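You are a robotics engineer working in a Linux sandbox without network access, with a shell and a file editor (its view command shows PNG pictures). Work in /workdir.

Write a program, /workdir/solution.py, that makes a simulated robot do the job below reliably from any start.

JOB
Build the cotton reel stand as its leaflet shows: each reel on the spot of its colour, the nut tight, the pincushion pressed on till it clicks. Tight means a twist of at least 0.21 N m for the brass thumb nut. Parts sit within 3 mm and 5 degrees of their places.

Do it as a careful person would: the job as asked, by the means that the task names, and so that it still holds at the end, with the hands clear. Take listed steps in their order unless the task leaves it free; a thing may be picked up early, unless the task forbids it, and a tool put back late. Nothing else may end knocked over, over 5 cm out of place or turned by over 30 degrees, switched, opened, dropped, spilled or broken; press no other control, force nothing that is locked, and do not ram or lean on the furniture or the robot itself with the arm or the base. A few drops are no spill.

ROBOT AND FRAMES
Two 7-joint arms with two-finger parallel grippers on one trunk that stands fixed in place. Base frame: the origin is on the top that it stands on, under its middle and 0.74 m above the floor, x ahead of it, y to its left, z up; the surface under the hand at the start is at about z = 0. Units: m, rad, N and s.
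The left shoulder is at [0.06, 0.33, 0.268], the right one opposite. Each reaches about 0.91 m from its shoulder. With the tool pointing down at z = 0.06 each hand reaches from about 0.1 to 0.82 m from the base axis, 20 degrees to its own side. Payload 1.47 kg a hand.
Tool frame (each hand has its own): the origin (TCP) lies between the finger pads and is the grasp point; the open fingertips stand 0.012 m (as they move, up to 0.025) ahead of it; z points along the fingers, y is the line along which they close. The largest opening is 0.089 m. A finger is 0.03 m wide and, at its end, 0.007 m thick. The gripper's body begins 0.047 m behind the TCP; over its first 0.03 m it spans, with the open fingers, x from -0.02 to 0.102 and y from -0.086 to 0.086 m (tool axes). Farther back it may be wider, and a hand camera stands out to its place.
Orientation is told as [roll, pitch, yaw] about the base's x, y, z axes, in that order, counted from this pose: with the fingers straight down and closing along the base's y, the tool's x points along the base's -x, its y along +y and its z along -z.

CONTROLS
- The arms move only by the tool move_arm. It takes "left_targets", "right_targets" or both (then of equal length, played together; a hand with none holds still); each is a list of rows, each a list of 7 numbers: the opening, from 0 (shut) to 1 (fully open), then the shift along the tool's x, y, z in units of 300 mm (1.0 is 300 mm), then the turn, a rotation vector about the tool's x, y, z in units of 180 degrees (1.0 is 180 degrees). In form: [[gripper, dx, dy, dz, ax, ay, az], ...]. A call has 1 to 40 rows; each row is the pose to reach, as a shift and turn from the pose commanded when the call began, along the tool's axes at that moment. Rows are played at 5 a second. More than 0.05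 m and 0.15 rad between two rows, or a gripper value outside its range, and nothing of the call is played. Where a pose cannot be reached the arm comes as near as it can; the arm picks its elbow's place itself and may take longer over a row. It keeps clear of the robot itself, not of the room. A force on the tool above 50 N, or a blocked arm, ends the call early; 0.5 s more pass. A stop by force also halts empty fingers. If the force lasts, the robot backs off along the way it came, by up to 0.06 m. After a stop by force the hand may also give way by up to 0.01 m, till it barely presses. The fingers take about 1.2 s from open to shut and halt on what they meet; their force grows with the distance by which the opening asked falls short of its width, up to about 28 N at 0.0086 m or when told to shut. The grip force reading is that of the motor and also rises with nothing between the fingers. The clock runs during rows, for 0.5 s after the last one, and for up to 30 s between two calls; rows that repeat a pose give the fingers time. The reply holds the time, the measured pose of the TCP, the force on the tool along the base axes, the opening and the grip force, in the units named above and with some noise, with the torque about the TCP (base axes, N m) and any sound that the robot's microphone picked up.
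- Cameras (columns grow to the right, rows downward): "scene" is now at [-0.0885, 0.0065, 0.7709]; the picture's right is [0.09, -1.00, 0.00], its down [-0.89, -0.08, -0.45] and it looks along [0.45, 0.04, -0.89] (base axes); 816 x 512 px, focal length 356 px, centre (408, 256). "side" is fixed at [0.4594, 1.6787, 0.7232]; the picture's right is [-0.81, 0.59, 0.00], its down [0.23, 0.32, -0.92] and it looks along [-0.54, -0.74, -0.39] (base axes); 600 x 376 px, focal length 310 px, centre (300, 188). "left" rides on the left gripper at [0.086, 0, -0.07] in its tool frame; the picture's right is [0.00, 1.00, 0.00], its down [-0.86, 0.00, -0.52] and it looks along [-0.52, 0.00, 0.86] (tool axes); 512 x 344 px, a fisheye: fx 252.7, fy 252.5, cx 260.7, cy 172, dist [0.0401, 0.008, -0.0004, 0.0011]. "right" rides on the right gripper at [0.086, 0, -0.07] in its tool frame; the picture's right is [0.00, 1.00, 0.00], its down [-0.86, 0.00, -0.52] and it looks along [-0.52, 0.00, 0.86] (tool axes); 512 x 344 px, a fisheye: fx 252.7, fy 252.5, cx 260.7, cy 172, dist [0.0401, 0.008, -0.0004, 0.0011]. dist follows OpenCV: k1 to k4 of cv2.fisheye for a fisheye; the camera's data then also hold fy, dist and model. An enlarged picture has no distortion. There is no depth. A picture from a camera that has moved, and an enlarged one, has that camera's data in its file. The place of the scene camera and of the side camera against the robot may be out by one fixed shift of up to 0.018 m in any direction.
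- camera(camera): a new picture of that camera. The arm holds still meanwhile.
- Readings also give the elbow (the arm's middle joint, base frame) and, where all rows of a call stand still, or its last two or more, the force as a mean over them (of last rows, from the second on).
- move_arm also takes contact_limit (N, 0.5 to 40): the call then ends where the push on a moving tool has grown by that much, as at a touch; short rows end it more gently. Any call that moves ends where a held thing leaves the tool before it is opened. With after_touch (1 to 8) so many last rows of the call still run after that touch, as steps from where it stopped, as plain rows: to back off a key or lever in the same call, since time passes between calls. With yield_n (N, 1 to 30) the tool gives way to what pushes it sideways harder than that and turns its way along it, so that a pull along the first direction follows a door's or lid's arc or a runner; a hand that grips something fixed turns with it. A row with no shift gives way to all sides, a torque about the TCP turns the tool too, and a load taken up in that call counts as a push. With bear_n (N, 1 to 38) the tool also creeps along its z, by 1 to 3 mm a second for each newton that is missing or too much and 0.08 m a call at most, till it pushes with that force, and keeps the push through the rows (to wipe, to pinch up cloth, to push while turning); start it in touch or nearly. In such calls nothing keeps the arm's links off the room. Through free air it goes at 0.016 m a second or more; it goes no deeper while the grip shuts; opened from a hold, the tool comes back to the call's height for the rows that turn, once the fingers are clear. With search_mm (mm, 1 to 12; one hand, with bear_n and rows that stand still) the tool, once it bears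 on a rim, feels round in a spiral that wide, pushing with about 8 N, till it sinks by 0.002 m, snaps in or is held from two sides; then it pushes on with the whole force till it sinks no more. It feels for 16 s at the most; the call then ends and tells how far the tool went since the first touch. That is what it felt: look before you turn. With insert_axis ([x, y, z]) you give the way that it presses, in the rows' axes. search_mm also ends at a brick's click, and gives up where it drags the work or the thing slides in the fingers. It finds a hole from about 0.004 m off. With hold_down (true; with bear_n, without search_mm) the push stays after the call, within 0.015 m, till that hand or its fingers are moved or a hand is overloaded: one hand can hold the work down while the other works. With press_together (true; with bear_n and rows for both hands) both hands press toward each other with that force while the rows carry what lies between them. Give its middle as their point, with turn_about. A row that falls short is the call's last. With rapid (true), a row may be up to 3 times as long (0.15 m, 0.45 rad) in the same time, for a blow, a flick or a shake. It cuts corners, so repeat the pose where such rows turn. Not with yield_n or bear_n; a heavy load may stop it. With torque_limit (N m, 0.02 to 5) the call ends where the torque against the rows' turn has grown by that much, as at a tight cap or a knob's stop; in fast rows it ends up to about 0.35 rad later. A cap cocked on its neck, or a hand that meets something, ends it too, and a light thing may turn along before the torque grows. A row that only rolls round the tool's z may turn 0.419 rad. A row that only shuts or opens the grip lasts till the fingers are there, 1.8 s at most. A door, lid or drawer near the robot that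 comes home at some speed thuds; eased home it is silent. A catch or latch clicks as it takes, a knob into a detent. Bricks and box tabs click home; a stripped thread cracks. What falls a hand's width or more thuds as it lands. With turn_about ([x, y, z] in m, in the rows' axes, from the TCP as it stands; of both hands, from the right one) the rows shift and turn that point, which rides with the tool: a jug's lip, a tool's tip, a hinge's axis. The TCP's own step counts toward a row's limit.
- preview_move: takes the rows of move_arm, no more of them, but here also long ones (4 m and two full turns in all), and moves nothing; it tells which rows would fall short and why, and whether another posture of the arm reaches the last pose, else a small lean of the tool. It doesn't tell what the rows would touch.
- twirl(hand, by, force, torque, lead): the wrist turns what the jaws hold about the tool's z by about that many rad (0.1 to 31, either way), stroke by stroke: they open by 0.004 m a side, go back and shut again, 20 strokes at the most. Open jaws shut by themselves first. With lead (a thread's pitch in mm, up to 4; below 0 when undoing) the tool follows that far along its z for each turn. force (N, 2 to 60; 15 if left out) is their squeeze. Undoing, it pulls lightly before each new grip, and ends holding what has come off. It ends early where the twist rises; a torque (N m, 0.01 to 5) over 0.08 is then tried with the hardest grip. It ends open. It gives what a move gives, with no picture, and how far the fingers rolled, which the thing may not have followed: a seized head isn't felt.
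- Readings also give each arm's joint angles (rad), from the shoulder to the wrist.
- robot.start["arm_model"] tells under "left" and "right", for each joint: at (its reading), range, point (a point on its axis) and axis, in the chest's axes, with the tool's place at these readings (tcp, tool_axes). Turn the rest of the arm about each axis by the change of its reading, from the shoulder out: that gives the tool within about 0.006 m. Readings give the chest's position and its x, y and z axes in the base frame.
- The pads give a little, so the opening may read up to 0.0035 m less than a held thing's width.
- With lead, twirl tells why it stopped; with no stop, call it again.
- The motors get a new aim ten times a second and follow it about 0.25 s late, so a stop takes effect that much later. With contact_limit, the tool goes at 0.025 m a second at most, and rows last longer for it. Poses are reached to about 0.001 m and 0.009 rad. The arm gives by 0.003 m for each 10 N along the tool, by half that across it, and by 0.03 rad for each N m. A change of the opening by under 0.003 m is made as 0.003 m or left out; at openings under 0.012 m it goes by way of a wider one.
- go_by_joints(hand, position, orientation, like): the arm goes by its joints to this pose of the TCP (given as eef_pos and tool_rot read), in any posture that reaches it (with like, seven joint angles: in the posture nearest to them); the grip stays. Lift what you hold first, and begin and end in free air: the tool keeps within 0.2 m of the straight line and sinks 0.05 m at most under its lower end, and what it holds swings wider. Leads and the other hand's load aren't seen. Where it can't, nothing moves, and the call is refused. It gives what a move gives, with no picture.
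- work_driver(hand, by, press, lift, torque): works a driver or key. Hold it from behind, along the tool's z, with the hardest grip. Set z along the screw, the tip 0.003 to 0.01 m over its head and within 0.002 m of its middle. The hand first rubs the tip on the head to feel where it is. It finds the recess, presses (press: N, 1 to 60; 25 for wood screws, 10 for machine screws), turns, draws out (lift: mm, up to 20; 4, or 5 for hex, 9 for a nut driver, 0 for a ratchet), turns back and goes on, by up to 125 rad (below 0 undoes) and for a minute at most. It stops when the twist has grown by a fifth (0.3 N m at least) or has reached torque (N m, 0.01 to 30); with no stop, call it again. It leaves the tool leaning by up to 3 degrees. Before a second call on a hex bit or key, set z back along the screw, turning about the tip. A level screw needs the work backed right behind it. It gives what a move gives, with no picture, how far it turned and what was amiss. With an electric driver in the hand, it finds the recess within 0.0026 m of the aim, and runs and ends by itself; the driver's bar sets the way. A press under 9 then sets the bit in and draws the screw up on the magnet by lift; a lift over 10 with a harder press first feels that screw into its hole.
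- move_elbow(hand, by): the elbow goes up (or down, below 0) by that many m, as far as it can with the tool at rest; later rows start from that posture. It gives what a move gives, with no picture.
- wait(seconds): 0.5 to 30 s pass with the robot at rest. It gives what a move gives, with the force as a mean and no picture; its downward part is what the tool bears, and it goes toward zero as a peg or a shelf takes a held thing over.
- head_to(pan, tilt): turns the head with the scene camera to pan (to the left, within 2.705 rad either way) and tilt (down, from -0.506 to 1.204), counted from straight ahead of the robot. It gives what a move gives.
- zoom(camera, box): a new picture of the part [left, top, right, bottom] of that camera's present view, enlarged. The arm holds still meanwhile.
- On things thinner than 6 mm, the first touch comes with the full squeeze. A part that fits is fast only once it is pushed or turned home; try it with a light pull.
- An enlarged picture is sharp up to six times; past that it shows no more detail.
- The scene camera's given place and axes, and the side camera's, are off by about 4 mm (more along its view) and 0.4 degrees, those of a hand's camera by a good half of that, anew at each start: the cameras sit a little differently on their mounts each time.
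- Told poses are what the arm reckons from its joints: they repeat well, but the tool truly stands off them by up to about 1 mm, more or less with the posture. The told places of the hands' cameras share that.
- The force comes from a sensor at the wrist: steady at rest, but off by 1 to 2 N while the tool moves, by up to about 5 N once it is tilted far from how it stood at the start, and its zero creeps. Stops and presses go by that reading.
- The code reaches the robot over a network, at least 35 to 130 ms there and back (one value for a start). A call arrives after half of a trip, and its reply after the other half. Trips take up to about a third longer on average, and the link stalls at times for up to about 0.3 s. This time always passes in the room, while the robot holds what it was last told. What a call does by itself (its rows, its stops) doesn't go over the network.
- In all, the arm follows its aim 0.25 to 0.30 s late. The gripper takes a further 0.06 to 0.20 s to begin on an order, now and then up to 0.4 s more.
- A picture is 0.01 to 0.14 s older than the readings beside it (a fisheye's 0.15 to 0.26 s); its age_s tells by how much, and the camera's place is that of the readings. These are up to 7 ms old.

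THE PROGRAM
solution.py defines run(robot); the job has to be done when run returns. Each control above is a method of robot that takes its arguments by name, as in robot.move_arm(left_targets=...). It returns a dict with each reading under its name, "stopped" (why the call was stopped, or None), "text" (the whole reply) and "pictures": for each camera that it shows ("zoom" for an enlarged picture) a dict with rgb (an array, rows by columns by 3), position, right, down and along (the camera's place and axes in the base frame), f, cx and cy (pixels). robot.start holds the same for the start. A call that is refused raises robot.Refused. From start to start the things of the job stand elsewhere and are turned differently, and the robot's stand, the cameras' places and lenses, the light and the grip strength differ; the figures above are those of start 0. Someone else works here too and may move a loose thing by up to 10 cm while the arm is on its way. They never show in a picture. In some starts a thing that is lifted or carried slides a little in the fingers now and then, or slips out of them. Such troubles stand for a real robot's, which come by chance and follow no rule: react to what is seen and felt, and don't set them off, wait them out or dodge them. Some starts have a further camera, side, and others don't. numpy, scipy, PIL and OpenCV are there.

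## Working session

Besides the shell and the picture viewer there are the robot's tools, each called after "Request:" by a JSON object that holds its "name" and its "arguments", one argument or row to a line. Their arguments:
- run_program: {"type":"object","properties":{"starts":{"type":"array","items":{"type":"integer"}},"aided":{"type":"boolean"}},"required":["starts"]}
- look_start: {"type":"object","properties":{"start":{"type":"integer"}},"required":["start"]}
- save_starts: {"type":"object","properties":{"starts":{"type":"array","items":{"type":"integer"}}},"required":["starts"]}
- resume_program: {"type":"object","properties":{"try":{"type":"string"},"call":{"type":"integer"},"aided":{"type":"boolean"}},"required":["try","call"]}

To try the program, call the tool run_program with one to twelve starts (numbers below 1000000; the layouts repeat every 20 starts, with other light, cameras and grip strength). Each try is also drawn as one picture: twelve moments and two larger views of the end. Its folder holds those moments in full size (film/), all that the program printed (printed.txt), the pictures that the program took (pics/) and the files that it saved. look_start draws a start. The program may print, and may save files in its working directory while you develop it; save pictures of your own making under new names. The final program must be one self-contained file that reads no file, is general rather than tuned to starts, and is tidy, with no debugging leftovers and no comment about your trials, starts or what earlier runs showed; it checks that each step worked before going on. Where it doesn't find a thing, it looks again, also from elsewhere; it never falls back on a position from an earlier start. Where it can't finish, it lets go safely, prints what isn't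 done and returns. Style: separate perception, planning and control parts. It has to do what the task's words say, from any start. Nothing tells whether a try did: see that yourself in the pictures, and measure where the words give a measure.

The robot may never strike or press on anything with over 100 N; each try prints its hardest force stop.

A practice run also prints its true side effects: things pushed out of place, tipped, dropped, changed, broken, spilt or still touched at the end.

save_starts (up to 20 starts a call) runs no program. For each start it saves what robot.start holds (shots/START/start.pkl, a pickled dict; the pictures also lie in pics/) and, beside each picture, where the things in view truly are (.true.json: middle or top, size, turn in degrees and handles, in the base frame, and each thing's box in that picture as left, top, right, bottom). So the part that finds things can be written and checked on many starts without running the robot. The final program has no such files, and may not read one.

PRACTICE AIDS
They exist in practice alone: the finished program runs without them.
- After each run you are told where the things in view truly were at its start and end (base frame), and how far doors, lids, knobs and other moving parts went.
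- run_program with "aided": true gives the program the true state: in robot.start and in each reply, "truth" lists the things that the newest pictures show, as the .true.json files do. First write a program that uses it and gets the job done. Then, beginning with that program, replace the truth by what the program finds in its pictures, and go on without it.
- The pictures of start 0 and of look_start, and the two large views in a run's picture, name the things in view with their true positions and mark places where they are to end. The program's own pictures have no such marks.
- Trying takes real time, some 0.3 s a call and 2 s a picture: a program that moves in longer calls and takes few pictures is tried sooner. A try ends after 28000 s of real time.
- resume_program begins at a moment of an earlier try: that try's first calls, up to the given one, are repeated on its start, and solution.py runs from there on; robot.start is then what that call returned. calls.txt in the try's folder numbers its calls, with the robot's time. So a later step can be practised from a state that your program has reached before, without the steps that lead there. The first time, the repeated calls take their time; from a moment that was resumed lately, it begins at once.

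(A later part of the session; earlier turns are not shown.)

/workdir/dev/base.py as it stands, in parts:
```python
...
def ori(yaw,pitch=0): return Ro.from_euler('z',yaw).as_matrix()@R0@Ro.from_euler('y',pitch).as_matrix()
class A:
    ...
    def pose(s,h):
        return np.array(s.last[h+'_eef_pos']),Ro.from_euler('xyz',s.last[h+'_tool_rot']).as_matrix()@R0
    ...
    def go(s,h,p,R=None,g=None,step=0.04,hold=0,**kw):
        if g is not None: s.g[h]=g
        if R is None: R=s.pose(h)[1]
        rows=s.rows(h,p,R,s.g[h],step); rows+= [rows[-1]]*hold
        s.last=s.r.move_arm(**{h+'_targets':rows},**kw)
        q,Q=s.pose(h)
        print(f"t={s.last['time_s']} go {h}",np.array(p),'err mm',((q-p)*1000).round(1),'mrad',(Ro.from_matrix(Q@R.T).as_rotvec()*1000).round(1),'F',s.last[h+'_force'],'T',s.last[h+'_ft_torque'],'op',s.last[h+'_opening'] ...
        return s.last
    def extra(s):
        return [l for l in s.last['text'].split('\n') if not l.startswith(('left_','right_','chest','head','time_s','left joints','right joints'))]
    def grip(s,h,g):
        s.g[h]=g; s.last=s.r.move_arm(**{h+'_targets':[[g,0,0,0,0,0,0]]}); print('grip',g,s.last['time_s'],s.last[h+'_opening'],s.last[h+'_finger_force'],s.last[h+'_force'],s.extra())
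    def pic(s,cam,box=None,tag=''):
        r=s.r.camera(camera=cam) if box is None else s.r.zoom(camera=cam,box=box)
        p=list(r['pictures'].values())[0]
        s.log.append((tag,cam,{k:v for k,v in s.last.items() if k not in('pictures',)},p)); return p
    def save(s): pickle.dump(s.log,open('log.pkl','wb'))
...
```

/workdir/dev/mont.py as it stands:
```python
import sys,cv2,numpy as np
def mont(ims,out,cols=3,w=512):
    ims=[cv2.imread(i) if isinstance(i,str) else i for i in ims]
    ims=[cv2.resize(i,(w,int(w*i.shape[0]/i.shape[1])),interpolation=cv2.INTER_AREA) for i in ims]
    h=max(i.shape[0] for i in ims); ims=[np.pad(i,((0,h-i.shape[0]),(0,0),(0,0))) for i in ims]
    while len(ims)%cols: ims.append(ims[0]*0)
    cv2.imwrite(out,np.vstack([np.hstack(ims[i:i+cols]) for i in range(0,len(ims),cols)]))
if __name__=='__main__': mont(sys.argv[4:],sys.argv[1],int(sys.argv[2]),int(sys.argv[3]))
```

```bash
cd /workdir; cut -c1-230 runs/005_start0/printed.txt | sed 's/mrad \[[^]]*\]//; s/ T \[[^]]*\]//' | head -52; python3 dev/mont.py pics/a.png 6 300 $(ls runs/005_start0/pics/*zoom.png | tail -n +9)
```

```text
t=1.9 go right [ 0.42 -0.33  0.33] err mm [-0.4 -0.4  0. ]  F [0.0, 0.1, 0.2] op 0.0888 0.2 []
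[0.4233, 0.1874, 0.3096] [0.3378 0.1868 0.38  ] [0.0, -0.002, 0.001] [ 0.5187 -0.0004 -0.855 ]
[0.4233, 0.1875, 0.3096] [0.3378 0.1868 0.38  ] [0.0, -0.002, 0.001] [ 0.5186 -0.0004 -0.855 ]
[0.4219, 0.1871, 0.3096] [0.3364 0.1868 0.3797] [0.0, -0.002, 0.001] [ 0.5187 -0.0002 -0.8549]
[0.422, 0.1871, 0.3097] [0.3365 0.1868 0.3797] [0.0, -0.002, 0.001] [ 0.5187 -0.0001 -0.8549]
[0.422, 0.1872, 0.3097] [0.3365 0.1868 0.3797] [0.0, -0.002, 0.001] [ 0.5187 -0.0001 -0.8549]
[0.4211, 0.1871, 0.3095] [0.3358 0.1866 0.3797] [0.0, -0.002, 0.001] [ 0.5189 -0.0005 -0.8549]
[0.4212, 0.1872, 0.3095] [0.3359 0.1866 0.3797] [0.0, -0.002, 0.001] [ 0.5188 -0.0004 -0.8549]
[0.4212, 0.1872, 0.3095] [0.3359 0.1866 0.3797] [0.0, -0.002, 0.001] [ 0.5189 -0.0004 -0.8549]
t=13.3 go left [0.5134 0.2353 0.29  ] err mm [-0.2 -0.3 -0.3]  F [0.1, 0.1, 0.1] op 0.046 0.1 []
t=15.4 go left [0.5134 0.2353 0.126 ] err mm [0.4 0.7 0.3]  F [0.1, 0.1, 0.0] op 0.046 0.0 []
t=19.0 go left [0.5134 0.2353 0.066 ] err mm [-0.2  0.2 -0.3]  F [-0.1, 0.1, 0.3] op 0.046 0.0 []
grip 0 20.4 0.024 27.8 [0.0, -0.2, 0.3] []
t=22.5 go left [0.5132 0.2355 0.29  ] err mm [-0.3 -0.1 -0.4]  F [0.1, 0.0, -0.6] op 0.024 27.2 []
t=24.9 go left [0.3286 0.0093 0.29  ] err mm [ 0.9 -0.4 -0.4]  F [0.1, 0.1, -0.4] op 0.024 27.7 []
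t=26.1 go left [0.3286 0.0093 0.265 ] err mm [ 0.2 -0.1  0.7]  F [0.1, -0.1, -0.3] op 0.024 28.2 []
t=28.2 go left [0.3286 0.0093 0.15  ] err mm [-0.2  0.3 93.8]  F [-0.4, 0.4, -0.1] op 0.024 27.8 ["stopped in row 1 (left hand): the force on the tool changed by as much as was asked; the c
t=30.9 go left [0.3286 0.0093 0.09  ] err mm [  0.2   0.7 119.4]  F [-0.3, 0.2, -0.2] op 0.024 28.0 ["stopped in row 2 (left hand): the force on the tool changed by as much as was asked; t
grip 0.45 32.5 0.0404 0.2 [0.3, 0.2, 0.1] ['heard: thud']
t=33.8 go left [0.3292 0.0096 0.29  ] err mm [-0.7 -0.3  0.7]  F [0.1, 0.1, -0.1] op 0.04 0.0 []
t=36.0 go left [0.4333 0.2615 0.26  ] err mm [ 0.2  1.2 -0.3]  F [-0.1, -0.1, 0.2] op 0.052 0.1 []
t=38.0 go left [0.4333 0.2615 0.095 ] err mm [ 0.4 -0.1  0.7]  F [0.1, 0.1, 0.2] op 0.052 0.0 []
t=41.6 go left [0.4333 0.2615 0.035 ] err mm [ 0.3 -0.  -0.4]  F [0.3, 0.0, 0.2] op 0.052 0.0 []
grip 0 43.3 0.0296 28.3 [0.0, 0.1, 0.3] []
t=45.3 go left [0.4336 0.2615 0.26  ] err mm [-0.9  0.9 -0.3]  F [0.4, -0.2, 0.0] op 0.0296 27.6 []
t=47.5 go left [0.3286 0.0733 0.26  ] err mm [-0.2 -0.9  0.6]  F [0.3, -0.1, 0.1] op 0.0296 27.8 []
t=49.4 go left [0.3286 0.0733 0.12  ] err mm [-0.   1.4  0.1]  F [0.2, -0.1, 0.1] op 0.0296 28.0 []
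t=52.9 go left [0.3286 0.0733 0.059 ] err mm [ 0.1 -0.4  1.6]  F [-0.1, 0.0, 1.0] op 0.0296 27.6 ["stopped in row 4 (left hand): the force on the tool changed by as much as was asked; the comm
grip 0.49549549549549543 54.3 0.0436 0.0 [0.1, -0.1, 0.5] []
t=56.0 go left [0.3287 0.0729 0.26  ] err mm [-0.4  0.2 -0.2]  F [-0.1, -0.3, -0.6] op 0.0436 0.1 []
t=59.1 go left [0.35 0.35 0.3 ] err mm [ 1.5 -1.1  0.5]  F [0.1, -0.1, 0.2] op 0.0436 0.0 []
t=61.1 go right [ 0.25 -0.12  0.3 ] err mm [-1.   0.2 -0.2]  F [0.3, 0.1, 0.2] op 0.0888 0.1 []
t=64.2 go right [ 0.1348 -0.0577  0.26  ] err mm [ 0.3 -0.7  1.4]  F [0.4, -0.2, -0.1] op 0.0444 0.1 []
t=66.1 go right [ 0.1348 -0.0577  0.107 ] err mm [-0.7  0.   0.2]  F [0.3, 0.0, -0.4] op 0.0444 0.1 []
t=69.7 go right [ 0.1348 -0.0577  0.047 ] err mm [ 0.5  1.1 -0.1]  F [0.3, 0.0, 0.2] op 0.0444 0.0 []
grip 0 71.4 0.0224 28.0 [-0.3, -0.6, 3.2] []
t=73.4 go right [ 0.1354 -0.0566  0.26  ] err mm [ 0.3 -0.7 -0.5]  F [0.2, 0.3, -0.6] op 0.0224 28.4 []
t=76.4 go right [0.3286 0.0093 0.26  ] err mm [-1.4  0.7  0.4]  F [0.1, 0.0, -0.8] op 0.0224 27.6 []
t=78.5 go right [0.3286 0.0093 0.246 ] err mm [ 1.  -0.7 -0.4]  F [0.3, 0.3, -0.8] op 0.0224 27.7 []
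t=80.5 go right [0.3286 0.0093 0.151 ] err mm [ 0.7  0.8 74.8]  F [-0.4, 0.4, -0.4] op 0.0224 27.8 ["stopped in row 1 (right hand): the force on the tool changed by as much as was asked; t
grip 0.40540540540540543 82.0 0.0356 0.0 [0.2, 0.1, -0.2] []
t=83.0 go right [0.3295 0.0095 0.26  ] err mm [-0.4  0.   0.2]  F [0.3, 0.0, -0.2] op 0.0356 0.0 []
t=85.0 go right [ 0.2866 -0.2668  0.26  ] err mm [ 0.1  0.  -2.1]  F [0.3, 0.5, -0.3] op 0.0496 0.1 []
t=87.1 go right [ 0.2866 -0.2668  0.086 ] err mm [-0.4 -1.6  1. ]  F [0.2, 0.1, -0.1] op 0.0496 0.1 []
t=90.8 go right [ 0.2866 -0.2668  0.026 ] err mm [0.2 0.  0. ]  F [0.1, 0.3, -0.2] op 0.0496 0.1 []
grip 0 92.3 0.0296 27.6 [0.1, 0.3, 0.0] []
t=94.3 go right [ 0.2869 -0.2668  0.26  ] err mm [ 0.1  1.1 -0.6]  F [0.3, 0.6, -0.9] op 0.0296 27.9 []
t=97.3 go right [0.3286 0.0093 0.26  ] err mm [-0.3 -0.4  0.3]  F [0.3, 0.1, -0.8] op 0.0296 28.0 []
t=99.4 go right [0.3286 0.0093 0.225 ] err mm [-0.   0.5 -0.8]  F [0.2, 0.2, -0.6] op 0.0296 27.6 []
t=101.8 go right [0.3286 0.0093 0.194 ] err mm [-0.   0.   0.1]  F [0.4, 0.3, -0.6] op 0.0296 27.9 []
done                                                                                                                                                                                                                                  
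```

View /workdir/pics/a.png

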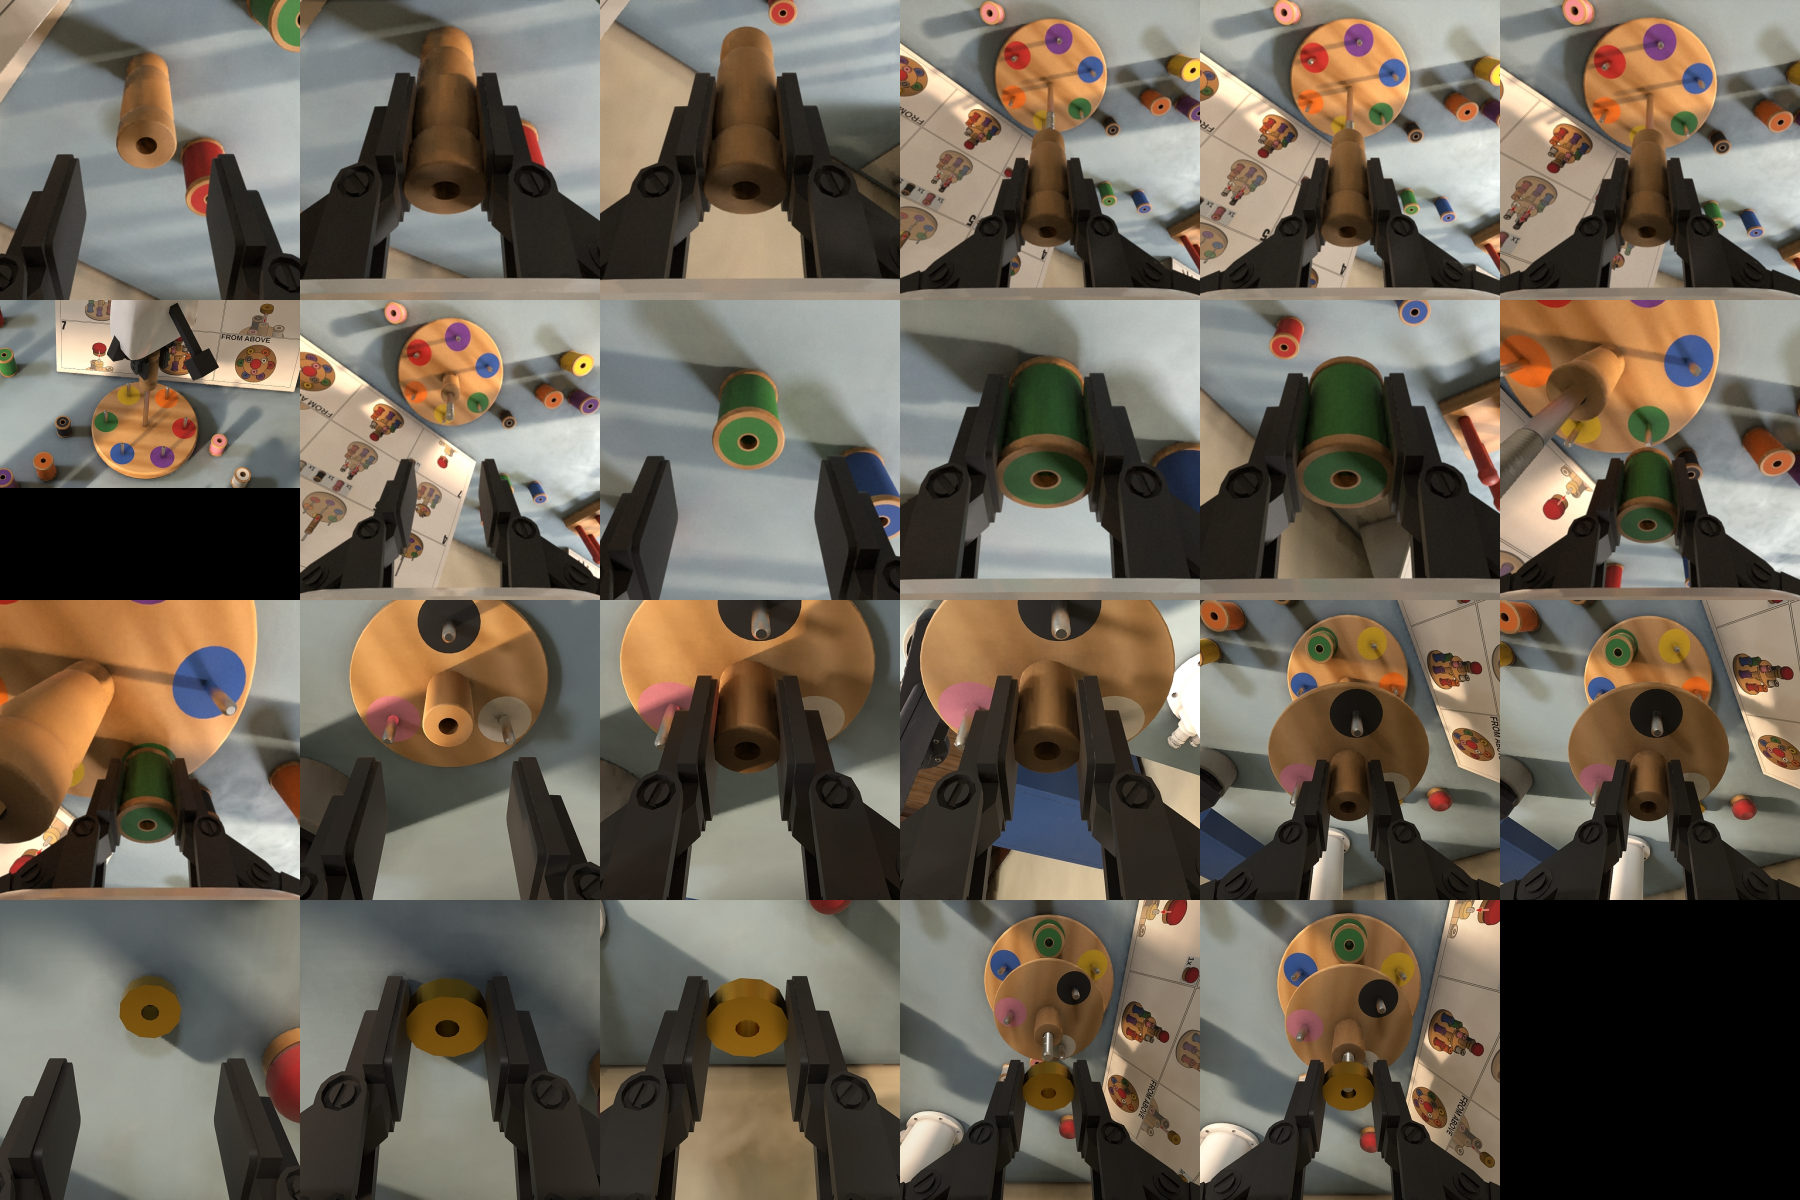

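```bash
cd /workdir
grep -n "" runs/005_start0/calls.txt | sed -n '18,34p' | tr '\n' ';'
cat > dev/e4.py <<'EOF'
def show(a,r,h='right'):
    a.last=r; print(r['time_s'],r[h+'_eef_pos'],r[h+'_tool_rot'],'F',r[h+'_force'],'T',r[h+'_ft_torque'],r[h+'_opening'],a.extra(), [(t['name'][:9],t['centre'],t['yaw']) for t in r.get('truth',[]) if t['name'] in('reel stand base','upper tier','brass thumb nut')])
def run(robot):
    a=A(robot); B=(0.32862,0.00929); a.g['right']=0
    a.go('right',[B[0],B[1],0.174],step=0.002,contact_limit=6,hold=2)
    for k in range(5):
        show(a,robot.twirl(hand='right',by=6.28,lead=1.25))
        show(a,{**a.last,'truth':robot.camera(camera='right')['truth']})
    a.save(); print('done'+' '*1500)
EOF
cat dev/base.py dev/e4.py > solution.py
```

```text
18:18 13.3 s move_arm;19:19 15.4 s move_arm;20:20 15.5 s zoom;21:21 19.0 s move_arm;22:22 20.4 s move_arm;23:23 20.6 s zoom;24:24 22.5 s move_arm;25:25 22.6 s zoom;26:26 24.9 s move_arm;27:27 26.1 s move_arm;28:28 26.3 s zoom;29:29 28.2 s move_arm;30:30 28.4 s zoom;31:31 30.9 s move_arm;32:32 31.1 s zoom;33:33 31.2 s zoom;34:34 32.5 s move_arm;
```

Request:
{"name": "resume_program", "arguments": {
  "try": "005_start0",
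  "call": 81,
  "aided": true
}}

```text
start 0: the program ran to its end; ended at 238 s after 11 calls; force stops 0; side effects: none; picture: runs/006_start0/film.png
truly, at the start (base frame, m): reel stand base middle [0.328, 0.01, 0.09], turned -90.0 degrees; red cotton reel middle [0.538, 0.308, 0.023], turned 118.0 degrees; orange cotton reel middle [0.239, 0.161, 0.023], turned 82.0 degrees; yellow cotton reel middle [0.178, 0.149, 0.023], turned -92.0 degrees; green cotton reel middle [0.433, 0.262, 0.023], turned -12.0 degrees; blue cotton reel middle [0.399, 0.34, 0.023], turned 106.0 degrees; purple cotton reel middle [0.205, 0.218, 0.023], turned 113.0 degrees; small white cotton reel middle [0.252, -0.148, 0.016], turned 126.0 degrees; small black cotton reel middle [0.317, 0.144, 0.016], turned -45.0 degrees; small pink cotton reel middle [0.308, -0.111, 0.016], turned 3.0 degrees; turned column middle [0.513, 0.236, 0.04], turned 107.0 degrees; upper tier middle [0.135, -0.057, 0.022], turned -126.0 degrees; brass thumb nut middle [0.287, -0.266, 0.007], turned 40.0 degrees; pincushion middle [0.372, -0.303, 0.019], turned 131.0 degrees; reel stand leaflet middle [0.531, -0.035, 0.133], turned -90.0 degrees; red peg middle [0.408, 0.53, 0.065], turned 90.0 degrees
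truly, at the end (base frame, m): reel stand base middle [0.328, 0.01, 0.09], turned -90.0 degrees; red cotton reel middle [0.538, 0.308, 0.023], turned 118.0 degrees; orange cotton reel middle [0.239, 0.161, 0.023], turned 82.0 degrees; yellow cotton reel middle [0.178, 0.149, 0.023], turned -92.0 degrees; green cotton reel middle [0.329, 0.073, 0.049], turned -7.0 degrees; blue cotton reel middle [0.399, 0.34, 0.023], turned 106.0 degrees; purple cotton reel middle [0.205, 0.218, 0.023], turned 113.0 degrees; small white cotton reel middle [0.252, -0.148, 0.016], turned 126.0 degrees; small black cotton reel middle [0.317, 0.144, 0.016], turned -45.0 degrees; small pink cotton reel middle [0.308, -0.111, 0.016], turned 3.0 degrees; turned column middle [0.328, 0.01, 0.066], turned 111.0 degrees; upper tier middle [0.328, 0.011, 0.128], turned -99.0 degrees; brass thumb nut middle [0.328, 0.01, 0.158], turned 37.0 degrees; pincushion middle [0.372, -0.303, 0.019], turned 131.0 degrees; reel stand leaflet middle [0.531, -0.035, 0.133], turned -90.0 degrees; red peg middle [0.351, 0.53, 0.065], turned 90.0 degrees
 ['fingers rolled: 6.283', 'strokes: 3'] [('reel stan', [0.328, 0.01, 0.09], -90.0), ('upper tie', [0.328, 0.011, 0.128], -99.0), ('brass thu', [0.328, 0.01, 0.159], 38.0)]
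209.4 [0.3278, 0.0099, 0.1781] [-0.005, -0.003, 1.576] F [0.3, 0.1, -0.3] T [-0.03, 0.04, -0.03] 0.0444 ['fingers rolled: 6.283', 'strokes: 3'] [('reel stan', [0.328, 0.01, 0.09], -90.0), ('upper tie', [0.328, 0.011, 0.128], -99.0), ('brass thu', [0.328, 0.01, 0.159], 38.0)]
238.1 [0.3278, 0.0103, 0.1768] [-0.01, -0.001, 1.576] F [0.7, 0.3, 0.1] T [-0.06, 0.1, -0.02] 0.0444 ['fingers rolled: 6.283', 'strokes: 3'] [('reel stan', [0.328, 0.01, 0.09], -90.0), ('upper tie', [0.328, 0.011, 0.128], -99.0), ('brass thu', [0.328, 0.01, 0.158], 37.0)]
238.1 [0.3278, 0.0103, 0.1768] [-0.01, -0.001, 1.576] F [0.7, 0.3, 0.1] T [-0.06, 0.1, -0.02] 0.0444 ['fingers rolled: 6.283', 'strokes: 3'] [('reel stan', [0.328, 0.01, 0.09], -90.0), ('upper tie', [0.328, 0.011, 0.128], -99.0), ('brass thu', [0.328, 0.01, 0.158], 37.0)]
done
```

```bash
cd /workdir; d=$(ls -d runs/* | tail -1); echo $d; cut -c1-600 $d/printed.txt | awk 'NR==1 || NR%2==1'
```

```text
runs/006_start0
t=104.1 go right [0.3286 0.0093 0.174 ] err mm [-0.6  0.4  9.2] mrad [1. 2. 1.] F [-0.8, 0.8, -0.2] T [-0.07, 0.07, 0.0] op 0.0296 27.8 ["stopped in row 7 (right hand): the force on the tool changed by as much as was asked; the commanded pose now lies on the row's line, as far along as the tool got"]
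123.6 [0.328, 0.0101, 0.1818] [0.002, -0.004, 1.574] F [0.3, 0.1, -0.3] T [-0.02, 0.03, -0.02] 0.0448 ['fingers rolled: 6.283', 'strokes: 3'] [('reel stan', [0.328, 0.01, 0.09], -90.0), ('upper tie', [0.328, 0.011, 0.128], -99.0), ('brass thu', [0.328, 0.01, 0.163], 40.0)]
152.3 [0.328, 0.0104, 0.1805] [0.003, -0.004, 1.576] F [0.2, 0.1, -0.3] T [-0.03, 0.02, -0.02] 0.0448 ['fingers rolled: 6.283', 'strokes: 3'] [('reel stan', [0.328, 0.01, 0.09], -90.0), ('upper tie', [0.328, 0.011, 0.128], -99.0), ('brass thu', [0.328, 0.01, 0.162], 40.0)]
180.7 [0.3278, 0.0108, 0.1794] [-0.002, -0.007, 1.576] F [0.2, 0.3, -0.3] T [-0.06, 0.02, -0.03] 0.0448 ['fingers rolled: 6.283', 'strokes: 3'] [('reel stan', [0.328, 0.01, 0.09], -90.0), ('upper tie', [0.328, 0.011, 0.128], -99.0), ('brass thu', [0.328, 0.01, 0.161], 39.0)]
209.4 [0.3278, 0.0099, 0.1781] [-0.005, -0.003, 1.576] F [0.3, 0.1, -0.3] T [-0.03, 0.04, -0.03] 0.0444 ['fingers rolled: 6.283', 'strokes: 3'] [('reel stan', [0.328, 0.01, 0.09], -90.0), ('upper tie', [0.328, 0.011, 0.128], -99.0), ('brass thu', [0.328, 0.01, 0.159], 38.0)]
238.1 [0.3278, 0.0103, 0.1768] [-0.01, -0.001, 1.576] F [0.7, 0.3, 0.1] T [-0.06, 0.1, -0.02] 0.0444 ['fingers rolled: 6.283', 'strokes: 3'] [('reel stan', [0.328, 0.01, 0.09], -90.0), ('upper tie', [0.328, 0.011, 0.128], -99.0), ('brass thu', [0.328, 0.01, 0.158], 37.0)]
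```

```bash
cd /workdir
cat runs/006_start0/calls.txt | tail -4
cat > dev/show.py <<'EOF'
def show(a,r,h='right',tr=True):
    a.last=r; t=a.r.zoom(camera=h,box=[110,30,410,330]).get('truth',[]) if tr else []
    print(r['time_s'],r[h+'_eef_pos'],r[h+'_tool_rot'],'F',r[h+'_force'],'T',r[h+'_ft_torque'],r[h+'_opening'],a.extra(), [(t['name'][:9],t['centre'],t['yaw'],t['tilt']) for t in t if t['name'] in('reel stand base','upper tier','brass thumb nut','turned column') or (t['name']=='pincushion' and t['centre'][2]>0.05)])
def up(a,h,z): p,R=a.pose(h); a.go(h,[p[0],p[1],z])
EOF
cat > dev/e5.py <<'EOF'
def run(robot):
    a=A(robot); B=(0.32862,0.00929); a.g['right']=0
    r=robot.twirl(hand='right',by=9,lead=1.25); show(a,r); print([k for k in r if k[:4] not in('left','righ')])
    show(a,robot.twirl(hand='right',by=1.5,lead=1.25,torque=0.3))
    a.save(); print('done'+' '*1500)
EOF
cat dev/base.py dev/show.py dev/e5.py > solution.py
```

```text
89 209.4 s twirl
90 209.5 s camera
91 238.1 s twirl
92 238.2 s camera
```

Request:
{"name": "resume_program", "arguments": {
  "try": "006_start0",
  "call": 91,
  "aided": true
}}

```text
start 0: the program ran to its end; ended at 295 s after 4 calls; force stops 0; side effects: none; picture: runs/007_start0/film.png
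truly, at the start (base frame, m): reel stand base middle [0.328, 0.01, 0.09], turned -90.0 degrees; red cotton reel middle [0.538, 0.308, 0.023], turned 118.0 degrees; orange cotton reel middle [0.239, 0.161, 0.023], turned 82.0 degrees; yellow cotton reel middle [0.178, 0.149, 0.023], turned -92.0 degrees; green cotton reel middle [0.433, 0.262, 0.023], turned -12.0 degrees; blue cotton reel middle [0.399, 0.34, 0.023], turned 106.0 degrees; purple cotton reel middle [0.205, 0.218, 0.023], turned 113.0 degrees; small white cotton reel middle [0.252, -0.148, 0.016], turned 126.0 degrees; small black cotton reel middle [0.317, 0.144, 0.016], turned -45.0 degrees; small pink cotton reel middle [0.308, -0.111, 0.016], turned 3.0 degrees; turned column middle [0.513, 0.236, 0.04], turned 107.0 degrees; upper tier middle [0.135, -0.057, 0.022], turned -126.0 degrees; brass thumb nut middle [0.287, -0.266, 0.007], turned 40.0 degrees; pincushion middle [0.372, -0.303, 0.019], turned 131.0 degrees; reel stand leaflet middle [0.531, -0.035, 0.133], turned -90.0 degrees; red peg middle [0.408, 0.53, 0.065], turned 90.0 degrees
truly, at the end (base frame, m): reel stand base middle [0.328, 0.01, 0.09], turned -90.0 degrees; red cotton reel middle [0.538, 0.308, 0.023], turned 118.0 degrees; orange cotton reel middle [0.239, 0.161, 0.023], turned 82.0 degrees; yellow cotton reel middle [0.178, 0.149, 0.023], turned -92.0 degrees; green cotton reel middle [0.329, 0.073, 0.049], turned -7.0 degrees; blue cotton reel middle [0.399, 0.34, 0.023], turned 106.0 degrees; purple cotton reel middle [0.205, 0.218, 0.023], turned 113.0 degrees; small white cotton reel middle [0.252, -0.148, 0.016], turned 126.0 degrees; small black cotton reel middle [0.317, 0.144, 0.016], turned -45.0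 degrees; small pink cotton reel middle [0.308, -0.111, 0.016], turned 3.0 degrees; turned column middle [0.328, 0.01, 0.066], turned 111.0 degrees; upper tier middle [0.328, 0.011, 0.128], turned -99.0 degrees; brass thumb nut middle [0.328, 0.01, 0.157], turned 14.0 degrees; pincushion middle [0.372, -0.303, 0.019], turned 131.0 degrees; reel stand leaflet middle [0.531, -0.035, 0.133], turned -90.0 degrees; red peg middle [0.351, 0.53, 0.065], turned 90.0 degrees
282.3 [0.3278, 0.0102, 0.1744] [-0.003, 0.009, 2.25] F [0.2, 0.4, -0.4] T [-0.08, 0.02, -0.02] 0.0448 ['fingers rolled: 6.667', 'strokes: 5', 'stopped: it turns too hard, or the strokes slip, at about 0.54 N m'] [('reel stan', [0.328, 0.01, 0.09], -90.0, 0), ('turned co', [0.328, 0.01, 0.066], 111.0, 0), ('upper tie', [0.328, 0.011, 0.128], -99.0, 0), ('brass thu', [0.328, 0.01, 0.157], 15.0, 0)]
['stopped', 'text', 'time_s', 'chest position', 'chest axes', 'head pan, tilt', 'fingers rolled', 'strokes', 'truth', 'pictures']
294.8 [0.3276, 0.0105, 0.1743] [-0.002, 0.007, 2.215] F [0.5, 0.3, -0.3] T [-0.05, 0.06, -0.01] 0.042 ['fingers rolled: 0.017', 'strokes: 2', 'stopped: the twist at the wrist rose to the torque asked for'] [('reel stan', [0.328, 0.01, 0.09], -90.0, 0), ('turned co', [0.328, 0.01, 0.066], 111.0, 0), ('upper tie', [0.328, 0.011, 0.128], -99.0, 0), ('brass thu', [0.328, 0.01, 0.157], 14.0, 0)]
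done
```

```bash
cd /workdir
cat > dev/e5.py <<'EOF'
def run(robot):
    a=A(robot); B=(0.32862,0.00929); a.g['right']=0.5
    r=robot.twirl(hand='right',by=9,lead=1.25,torque=0.3); show(a,r); print(r['stopped'])
    a.grip('right',0)
    show(a,robot.move_arm(right_targets=[[0,0,0,0,0,0,0.01*k/np.pi] for k in range(1,21)]+[[0,0,0,0,0,0,0.2/np.pi]]*3,torque_limit=0.3))
    a.grip('right',0.5); up(a,'right',0.26); show(a,a.last)
    c=(0.3717,-0.3037); R=ori(np.radians(-60)); h='right'
    a.go(h,[c[0],c[1],0.26],R,g=0.8); a.go(h,[c[0],c[1],0.09],R,hold=2); a.pic(h,[160,90,360,290],'pre')
    a.go(h,[c[0],c[1],0.026],R,contact_limit=8,hold=2); a.grip(h,0);  a.pic(h,[160,140,360,340],'grasp')
    up(a,h,0.26); a.pic(h,[160,140,360,340],'held')
    a.go(h,[B[0],B[1],0.26],R); a.go(h,[B[0],B[1],0.225],R,hold=2); a.pic(h,[110,30,410,330],'hover')
    for lim in (5,10,20,30):
        a.go(h,[B[0],B[1],0.18],R,step=0.002,contact_limit=lim,hold=2); show(a,a.last)
    a.save(); print('done'+' '*1500)
EOF
cat dev/base.py dev/show.py dev/e5.py > solution.py
```

```text
(no output)
```

Request:
{"name": "resume_program", "arguments": {
  "try": "006_start0",
  "call": 91,
  "aided": true
}}

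```text
start 0: the program ran to its end; ended at 321 s after 27 calls; force stops 0; side effects: reel cushion is still touched; picture: runs/008_start0/film.png
truly, at the start (base frame, m): reel stand base middle [0.328, 0.01, 0.09], turned -90.0 degrees; red cotton reel middle [0.538, 0.308, 0.023], turned 118.0 degrees; orange cotton reel middle [0.239, 0.161, 0.023], turned 82.0 degrees; yellow cotton reel middle [0.178, 0.149, 0.023], turned -92.0 degrees; green cotton reel middle [0.433, 0.262, 0.023], turned -12.0 degrees; blue cotton reel middle [0.399, 0.34, 0.023], turned 106.0 degrees; purple cotton reel middle [0.205, 0.218, 0.023], turned 113.0 degrees; small white cotton reel middle [0.252, -0.148, 0.016], turned 126.0 degrees; small black cotton reel middle [0.317, 0.144, 0.016], turned -45.0 degrees; small pink cotton reel middle [0.308, -0.111, 0.016], turned 3.0 degrees; turned column middle [0.513, 0.236, 0.04], turned 107.0 degrees; upper tier middle [0.135, -0.057, 0.022], turned -126.0 degrees; brass thumb nut middle [0.287, -0.266, 0.007], turned 40.0 degrees; pincushion middle [0.372, -0.303, 0.019], turned 131.0 degrees; reel stand leaflet middle [0.531, -0.035, 0.133], turned -90.0 degrees; red peg middle [0.408, 0.53, 0.065], turned 90.0 degrees
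truly, at the end (base frame, m): reel stand base middle [0.328, 0.01, 0.09], turned -90.0 degrees; red cotton reel middle [0.538, 0.308, 0.023], turned 118.0 degrees; orange cotton reel middle [0.239, 0.161, 0.023], turned 82.0 degrees; yellow cotton reel middle [0.178, 0.149, 0.023], turned -92.0 degrees; green cotton reel middle [0.329, 0.073, 0.049], turned -7.0 degrees; blue cotton reel middle [0.399, 0.34, 0.023], turned 106.0 degrees; purple cotton reel middle [0.205, 0.218, 0.023], turned 113.0 degrees; small white cotton reel middle [0.252, -0.148, 0.016], turned 126.0 degrees; small black cotton reel middle [0.317, 0.144, 0.016], turned -45.0 degrees; small pink cotton reel middle [0.308, -0.111, 0.016], turned 3.0 degrees; turned column middle [0.328, 0.011, 0.066], turned 111.0 degrees; upper tier middle [0.328, 0.011, 0.128], turned -99.0 degrees; brass thumb nut middle [0.328, 0.01, 0.157], turned 19.0 degrees; pincushion middle [0.328, 0.01, 0.188], turned 131.0 degrees; reel stand leaflet middle [0.531, -0.035, 0.133], turned -90.0 degrees; red peg middle [0.351, 0.53, 0.065], turned 90.0 degrees
 [0.3279, 0.0102, 0.1948] [0.0, -0.002, -1.051] F [0.7, 0.7, -1.9] T [-0.02, 0.07, 0.01] 0.0468 ['heard: snap', "stopped in row 8 (right hand): the force on the tool changed by as much as was asked; the commanded pose now lies on the row's line, as far along as the tool got"] [('reel stan', [0.328, 0.01, 0.09], -90.0, 0), ('turned co', [0.328, 0.011, 0.066], 111.0, 0), ('upper tie', [0.328, 0.011, 0.128], -99.0, 0), ('brass thu', [0.328, 0.01, 0.157], 19.0, 0), ('pincushio', [0.328, 0.01, 0.188], 131.0, 0)]
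t=320.3 go right [0.3286 0.0093 0.18  ] err mm [-0.6  0.9 14.8] mrad [0.  0.  5.2] F [-8.7, -6.4, 24.8] T [-0.3, 0.38, -0.07] op 0.0468 27.1 []
320.3 [0.328, 0.0102, 0.1948] [0.0, 0.0, -1.042] F [-8.7, -6.4, 24.8] T [-0.3, 0.38, -0.07] 0.0468 [] [('reel stan', [0.328, 0.01, 0.09], -90.0, 0), ('turned co', [0.328, 0.011, 0.066], 111.0, 0), ('upper tie', [0.328, 0.011, 0.128], -99.0, 0), ('brass thu', [0.328, 0.01, 0.157], 19.0, 0), ('pincushio', [0.328, 0.01, 0.188], 131.0, 0)]
done
```

```bash
cd /workdir; d=$(ls -d runs/* | tail -1); echo $d; sed "s/; the commanded pose now lies on the row's line, as far along as the tool got//; s/mrad \[[^]]*\]//" $d/printed.txt | cut -c1-480 | grep -v "go right.*\[\]$"; python3 dev/mont.py pics/a.png 6 300 $(ls $d/pics/*zoom.png | tail -n 8 | sed -n '1,5p;8p')
```

```text
runs/008_start0
285.3 [0.3281, 0.0104, 0.1741] [0.004, 0.01, -2.4] F [0.5, 0.2, -0.2] T [-0.04, 0.06, -0.01] 0.0448 ['fingers rolled: 6.981', 'strokes: 5', 'stopped: the twist at the wrist rose to the torque asked for'] [('reel stan', [0.328, 0.01, 0.09], -90.0, 0), ('turned co', [0.328, 0.01, 0.066], 111.0, 0), ('upper tie', [0.328, 0.011, 0.128], -99.0, 0), ('brass thu', [0.328, 0.01, 0.157], 19.0, 0)]
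the twist at the wrist rose to the torque asked for
grip 0 286.9 0.0276 28.0 [-0.1, -0.2, 0.4] []
288.2 [0.3281, 0.0104, 0.1741] [0.003, 0.008, -2.41] F [0.7, 0.8, -0.3] T [-0.04, 0.1, -0.13] 0.0276 ['stopped in row 4 (right hand): the torque grew by the amount asked; the commanded pose is now the measured one'] [('reel stan', [0.328, 0.01, 0.09], -90.0, 0), ('turned co', [0.328, 0.01, 0.066], 111.0, 0), ('upper tie', [0.328, 0.011, 0.128], -99.0, 0), ('brass thu', [0.328, 0.01, 0.157], 19.0, 0)]
grip 0.5 289.6 0.0448 0.1 [0.5, 0.2, -0.2] []
290.9 [0.3277, 0.0096, 0.2602] [0.002, 0.01, -2.41] F [0.6, 0.2, -0.7] T [-0.06, 0.08, 0.0] 0.0448 [] [('reel stan', [0.328, 0.01, 0.09], -90.0, 0), ('turned co', [0.328, 0.01, 0.066], 111.0, 0), ('upper tie', [0.328, 0.011, 0.128], -99.0, 0), ('brass thu', [0.328, 0.01, 0.157], 19.0, 0)]
grip 0 301.8 0.0468 26.7 [0.6, 0.0, 0.2] []
t=313.4 go right [0.3286 0.0093 0.18  ] err mm [-0.2  0.5 16.3]  F [0.1, 0.3, 0.6] T [-0.07, 0.05, -0.01] op 0.0468 27.4 ["stopped in row 18 (right hand): the force on the tool changed by as much as was asked"]
313.4 [0.3284, 0.0098, 0.1963] [0.004, 0.007, -1.052] F [0.1, 0.3, 0.6] T [-0.07, 0.05, -0.01] 0.0468 ["stopped in row 18 (right hand): the force on the tool changed by as much as was asked"] [('reel stan', [0.328, 0.01, 0.09], -90.0, 0), ('turned co', [0.328, 0.01, 0.066], 111.0, 0), ('upper tie', [0.328, 0.011, 0.128], -99.0, 0), ('brass thu', [0.328, 0.01, 0.157], 19.0, 0), ('pincushio', [0.328, 0.01, 0.189], 131.0, 1)]
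t=315.2 go right [0.3286 0.0093 0.18  ] err mm [-0.1  0.6 16.3]  F [-0.3, -0.1, 1.1] T [-0.07, 0.05, -0.01] op 0.0468 27.3 ["stopped in row 5 (right hand): the force on the tool changed by as much as was asked"]
315.2 [0.3285, 0.0099, 0.1963] [0.003, 0.005, -1.052] F [-0.3, -0.1, 1.1] T [-0.07, 0.05, -0.01] 0.0468 ["stopped in row 5 (right hand): the force on the tool changed by as much as was asked"] [('reel stan', [0.328, 0.01, 0.09], -90.0, 0), ('turned co', [0.328, 0.01, 0.066], 111.0, 0), ('upper tie', [0.328, 0.011, 0.128], -99.0, 0), ('brass thu', [0.328, 0.01, 0.157], 19.0, 0), ('pincushio', [0.328, 0.01, 0.189], 131.0, 1)]
t=317.5 go right [0.3286 0.0093 0.18  ] err mm [-0.7  0.9 14.8]  F [0.7, 0.7, -1.9] T [-0.02, 0.07, 0.01] op 0.0468 27.3 ['heard: snap', "stopped in row 8 (right hand): the force on the tool changed by as much as was asked"]
317.5 [0.3279, 0.0102, 0.1948] [0.0, -0.002, -1.051] F [0.7, 0.7, -1.9] T [-0.02, 0.07, 0.01] 0.0468 ['heard: snap', "stopped in row 8 (right hand): the force on the tool changed by as much as was asked"] [('reel stan', [0.328, 0.01, 0.09], -90.0, 0), ('turned co', [0.328, 0.011, 0.066], 111.0, 0), ('upper tie', [0.328, 0.011, 0.128], -99.0, 0), ('brass thu', [0.328, 0.01, 0.157], 19.0, 0), ('pincushio', [0.328, 0.01, 0.188], 131.0, 0)]
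320.3 [0.328, 0.0102, 0.1948] [0.0, 0.0, -1.042] F [-8.7, -6.4, 24.8] T [-0.3, 0.38, -0.07] 0.0468 [] [('reel stan', [0.328, 0.01, 0.09], -90.0, 0), ('turned co', [0.328, 0.011, 0.066], 111.0, 0), ('upper tie', [0.328, 0.011, 0.128], -99.0, 0), ('brass thu', [0.328, 0.01, 0.157], 19.0, 0), ('pincushio', [0.328, 0.01, 0.188], 131.0, 0)]
done                                                                                                                                                                                                                                                                                                                                                                                                                                                                                            
```

View /workdir/pics/a.png

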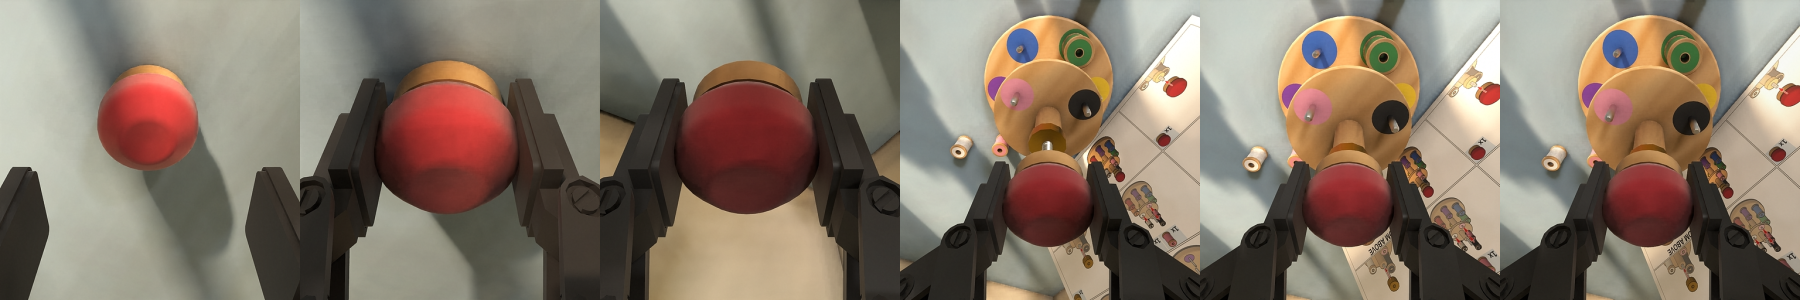

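```bash
cd /workdir
cat > dev/e6.py <<'EOF'
def run(robot):
    a=A(robot); B=np.array((0.32862,0.00929)); a.g['left']=0; R=ori(np.radians(40)); h='left'
    def brief(tag):
        r=a.last; print('>>',tag,r['time_s'],(np.array(r[h+'_eef_pos'])-[*B,0.066]).round(4)*1000,r[h+'_tool_rot'],r[h+'_force'],bool(r['stopped']),[l for l in a.extra() if 'stopped in' not in l])
    for mode in ('plain','yield'):
        for off in ((0,0),(0.0012,0),(-0.0012,0),(0,0.0012),(0,-0.0012)):
            c=B+off
            a.go(h,[*c,0.250],R,hold=1); a.go(h,[*c,0.250],R,hold=1)
            kw={'yield_n':2} if mode=='yield' else {}
            a.go(h,[*c,0.238],R,step=0.002,contact_limit=12,**kw); brief(mode+str(off))
            if not a.last['stopped']:
                p,Q=a.pose(h); a.go(h,[*(p[:2] if kw else c),0.16],R,step=0.005,contact_limit=12,**kw); brief('   on')
            p,Q=a.pose(h); a.go(h,[*p[:2],0.255],R,step=0.015)
    show(a,a.last,'left')
    h='right'
    for pos,like in (([0.35,-0.3,0.3],[0.1,-0.5,0,2.4,0,1.2,0]),([0.3,-0.1,0.3],[0.8,-0.5,0,2.4,0,1.2,-1.5])):
        t=a.last['time_s']; a.last=r=robot.go_by_joints(hand=h,position=pos,orientation=[0,0,-1.0 if like[6] else 3.0],like=like); print('>>',r['time_s']-t,r[h+'_eef_pos'],r[h+'_tool_rot'],r[h+'_joint angles'],a.extra())
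    print('done'+' '*1500)
EOF
cat dev/base.py dev/show.py dev/e6.py > solution.py
```

```text
(no output)
```

Request:
{"name": "resume_program", "arguments": {
  "try": "005_start0",
  "call": 27,
  "aided": true
}}

```text
start 0: the program crashed; ended at 112 s after 53 calls; force stops 0; side effects: reel column is still touched; picture: runs/009_start0/film.png
truly, at the start (base frame, m): reel stand base middle [0.328, 0.01, 0.09], turned -90.0 degrees; red cotton reel middle [0.538, 0.308, 0.023], turned 118.0 degrees; orange cotton reel middle [0.239, 0.161, 0.023], turned 82.0 degrees; yellow cotton reel middle [0.178, 0.149, 0.023], turned -92.0 degrees; green cotton reel middle [0.433, 0.262, 0.023], turned -12.0 degrees; blue cotton reel middle [0.399, 0.34, 0.023], turned 106.0 degrees; purple cotton reel middle [0.205, 0.218, 0.023], turned 113.0 degrees; small white cotton reel middle [0.252, -0.148, 0.016], turned 126.0 degrees; small black cotton reel middle [0.317, 0.144, 0.016], turned -45.0 degrees; small pink cotton reel middle [0.308, -0.111, 0.016], turned 3.0 degrees; turned column middle [0.513, 0.236, 0.04], turned 107.0 degrees; upper tier middle [0.135, -0.057, 0.022], turned -126.0 degrees; brass thumb nut middle [0.287, -0.266, 0.007], turned 40.0 degrees; pincushion middle [0.372, -0.303, 0.019], turned 131.0 degrees; reel stand leaflet middle [0.531, -0.035, 0.133], turned -90.0 degrees; red peg middle [0.408, 0.53, 0.065], turned 90.0 degrees
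truly, at the end (base frame, m): reel stand base middle [0.328, 0.01, 0.09], turned -90.0 degrees; red cotton reel middle [0.538, 0.308, 0.023], turned 118.0 degrees; orange cotton reel middle [0.239, 0.161, 0.023], turned 82.0 degrees; yellow cotton reel middle [0.178, 0.149, 0.023], turned -92.0 degrees; green cotton reel middle [0.433, 0.262, 0.023], turned -12.0 degrees; blue cotton reel middle [0.399, 0.34, 0.023], turned 106.0 degrees; purple cotton reel middle [0.205, 0.218, 0.023], turned 113.0 degrees; small white cotton reel middle [0.252, -0.148, 0.016], turned 126.0 degrees; small black cotton reel middle [0.317, 0.144, 0.016], turned -45.0 degrees; small pink cotton reel middle [0.308, -0.111, 0.016], turned 3.0 degrees; turned column middle [0.329, 0.008, 0.24], turned 107.0 degrees; upper tier middle [0.135, -0.057, 0.022], turned -126.0 degrees; brass thumb nut middle [0.287, -0.266, 0.007], turned 40.0 degrees; pincushion middle [0.372, -0.303, 0.019], turned 131.0 degrees; reel stand leaflet middle [0.531, -0.035, 0.133], turned -90.0 degrees
696] [-0.1, -0.5, 0.1] False []
t=101.2 go left [0.3283 0.0101 0.255 ] err mm [-0.2  0.8 -0.6] mrad [ 2.8 -0.2 -2.1] F [0.3, -0.2, 0.0] T [0.03, 0.04, -0.01] op 0.024 27.9 []
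t=102.3 go left [0.3286 0.0081 0.25  ] err mm [0.3 0.2 0.5] mrad [-7.9 -1.5  6.9] F [0.2, 0.1, -0.1] T [-0.02, 0.03, 0.0] op 0.024 28.2 []
t=103.4 go left [0.3286 0.0081 0.25  ] err mm [0.3 0.  0.2] mrad [ 1.3 -1.5 -2.1] F [0.2, 0.2, -0.2] T [-0.02, 0.03, 0.01] op 0.024 27.7 []
t=105.5 go left [0.3286 0.0081 0.238 ] err mm [-0.3  0.  -0.5] mrad [ 2.8 -0.2 -2.1] F [0.1, 0.0, 0.1] T [0.01, 0.01, 0.0] op 0.024 27.8 []
>> yield(0, -0.0012) 105.5 [ -0.3  -1.2 171.5] [0.002, -0.002, 0.696] [0.1, 0.0, 0.1] False []
t=106.8 go left [0.3283 0.0081 0.16  ] err mm [ 1.  -0.6 73.8] mrad [ 1.5  1.3 -2.1] F [0.3, -0.4, 0.0] T [0.02, 0.04, 0.0] op 0.024 28.3 ["stopped in row 4 (left hand): the force on the tool changed by as much as was asked; the commanded pose now lies on the row's line, as far along as the tool got"]
>>    on 106.8 [  0.7  -1.8 167.8] [0.002, 0.0, 0.696] [0.3, -0.4, 0.0] True []
t=107.9 go left [0.3293 0.0075 0.255 ] err mm [-0.5  0.1 -0.2] mrad [ 1.5  1.3 -2.1] F [0.3, -0.2, -0.1] T [0.03, 0.05, -0.01] op 0.024 27.6 []
107.9 [0.3288, 0.0076, 0.2548] [0.002, 0.0, 0.696] F [0.3, -0.2, -0.1] T [0.03, 0.05, -0.01] 0.024 [] [('reel stan', [0.328, 0.01, 0.09], -90.0, 0), ('turned co', [0.329, 0.008, 0.24], 107.0, 1), ('upper tie', [0.135, -0.057, 0.022], -126.0, 0), ('brass thu', [0.287, -0.266, 0.007], 40.0, 0)]
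>> 3.799999999999997 [0.3499, -0.2997, 0.2997] [0.0, 0.0, 3.0] [-0.063, -0.656, 0.124, 2.403, 0.077, 1.391, 0.162] []
Traceback (most recent call last):
  File "solution.py", line 54, in run
    t=a.last['time_s']; a.last=r=robot.go_by_joints(hand=h,position=pos,orientation=[0,0,-1.0 if like[6] else 3.0],like=like); print('>>',r['time_s']-t,r[h+'_eef_pos'],r[h+'_tool_rot'],r[h+'_joint angles'],a.extra())
                                 ~~~~~~~~~~~~~~~~~~^^^^^^^^^^^^^^^^^^^^^^^^^^^^^^^^^^^^^^^^^^^^^^^^^^^^^^^^^^^^^^^^^^^^^^^^^^
Refused: it found no way there; nothing moved
```

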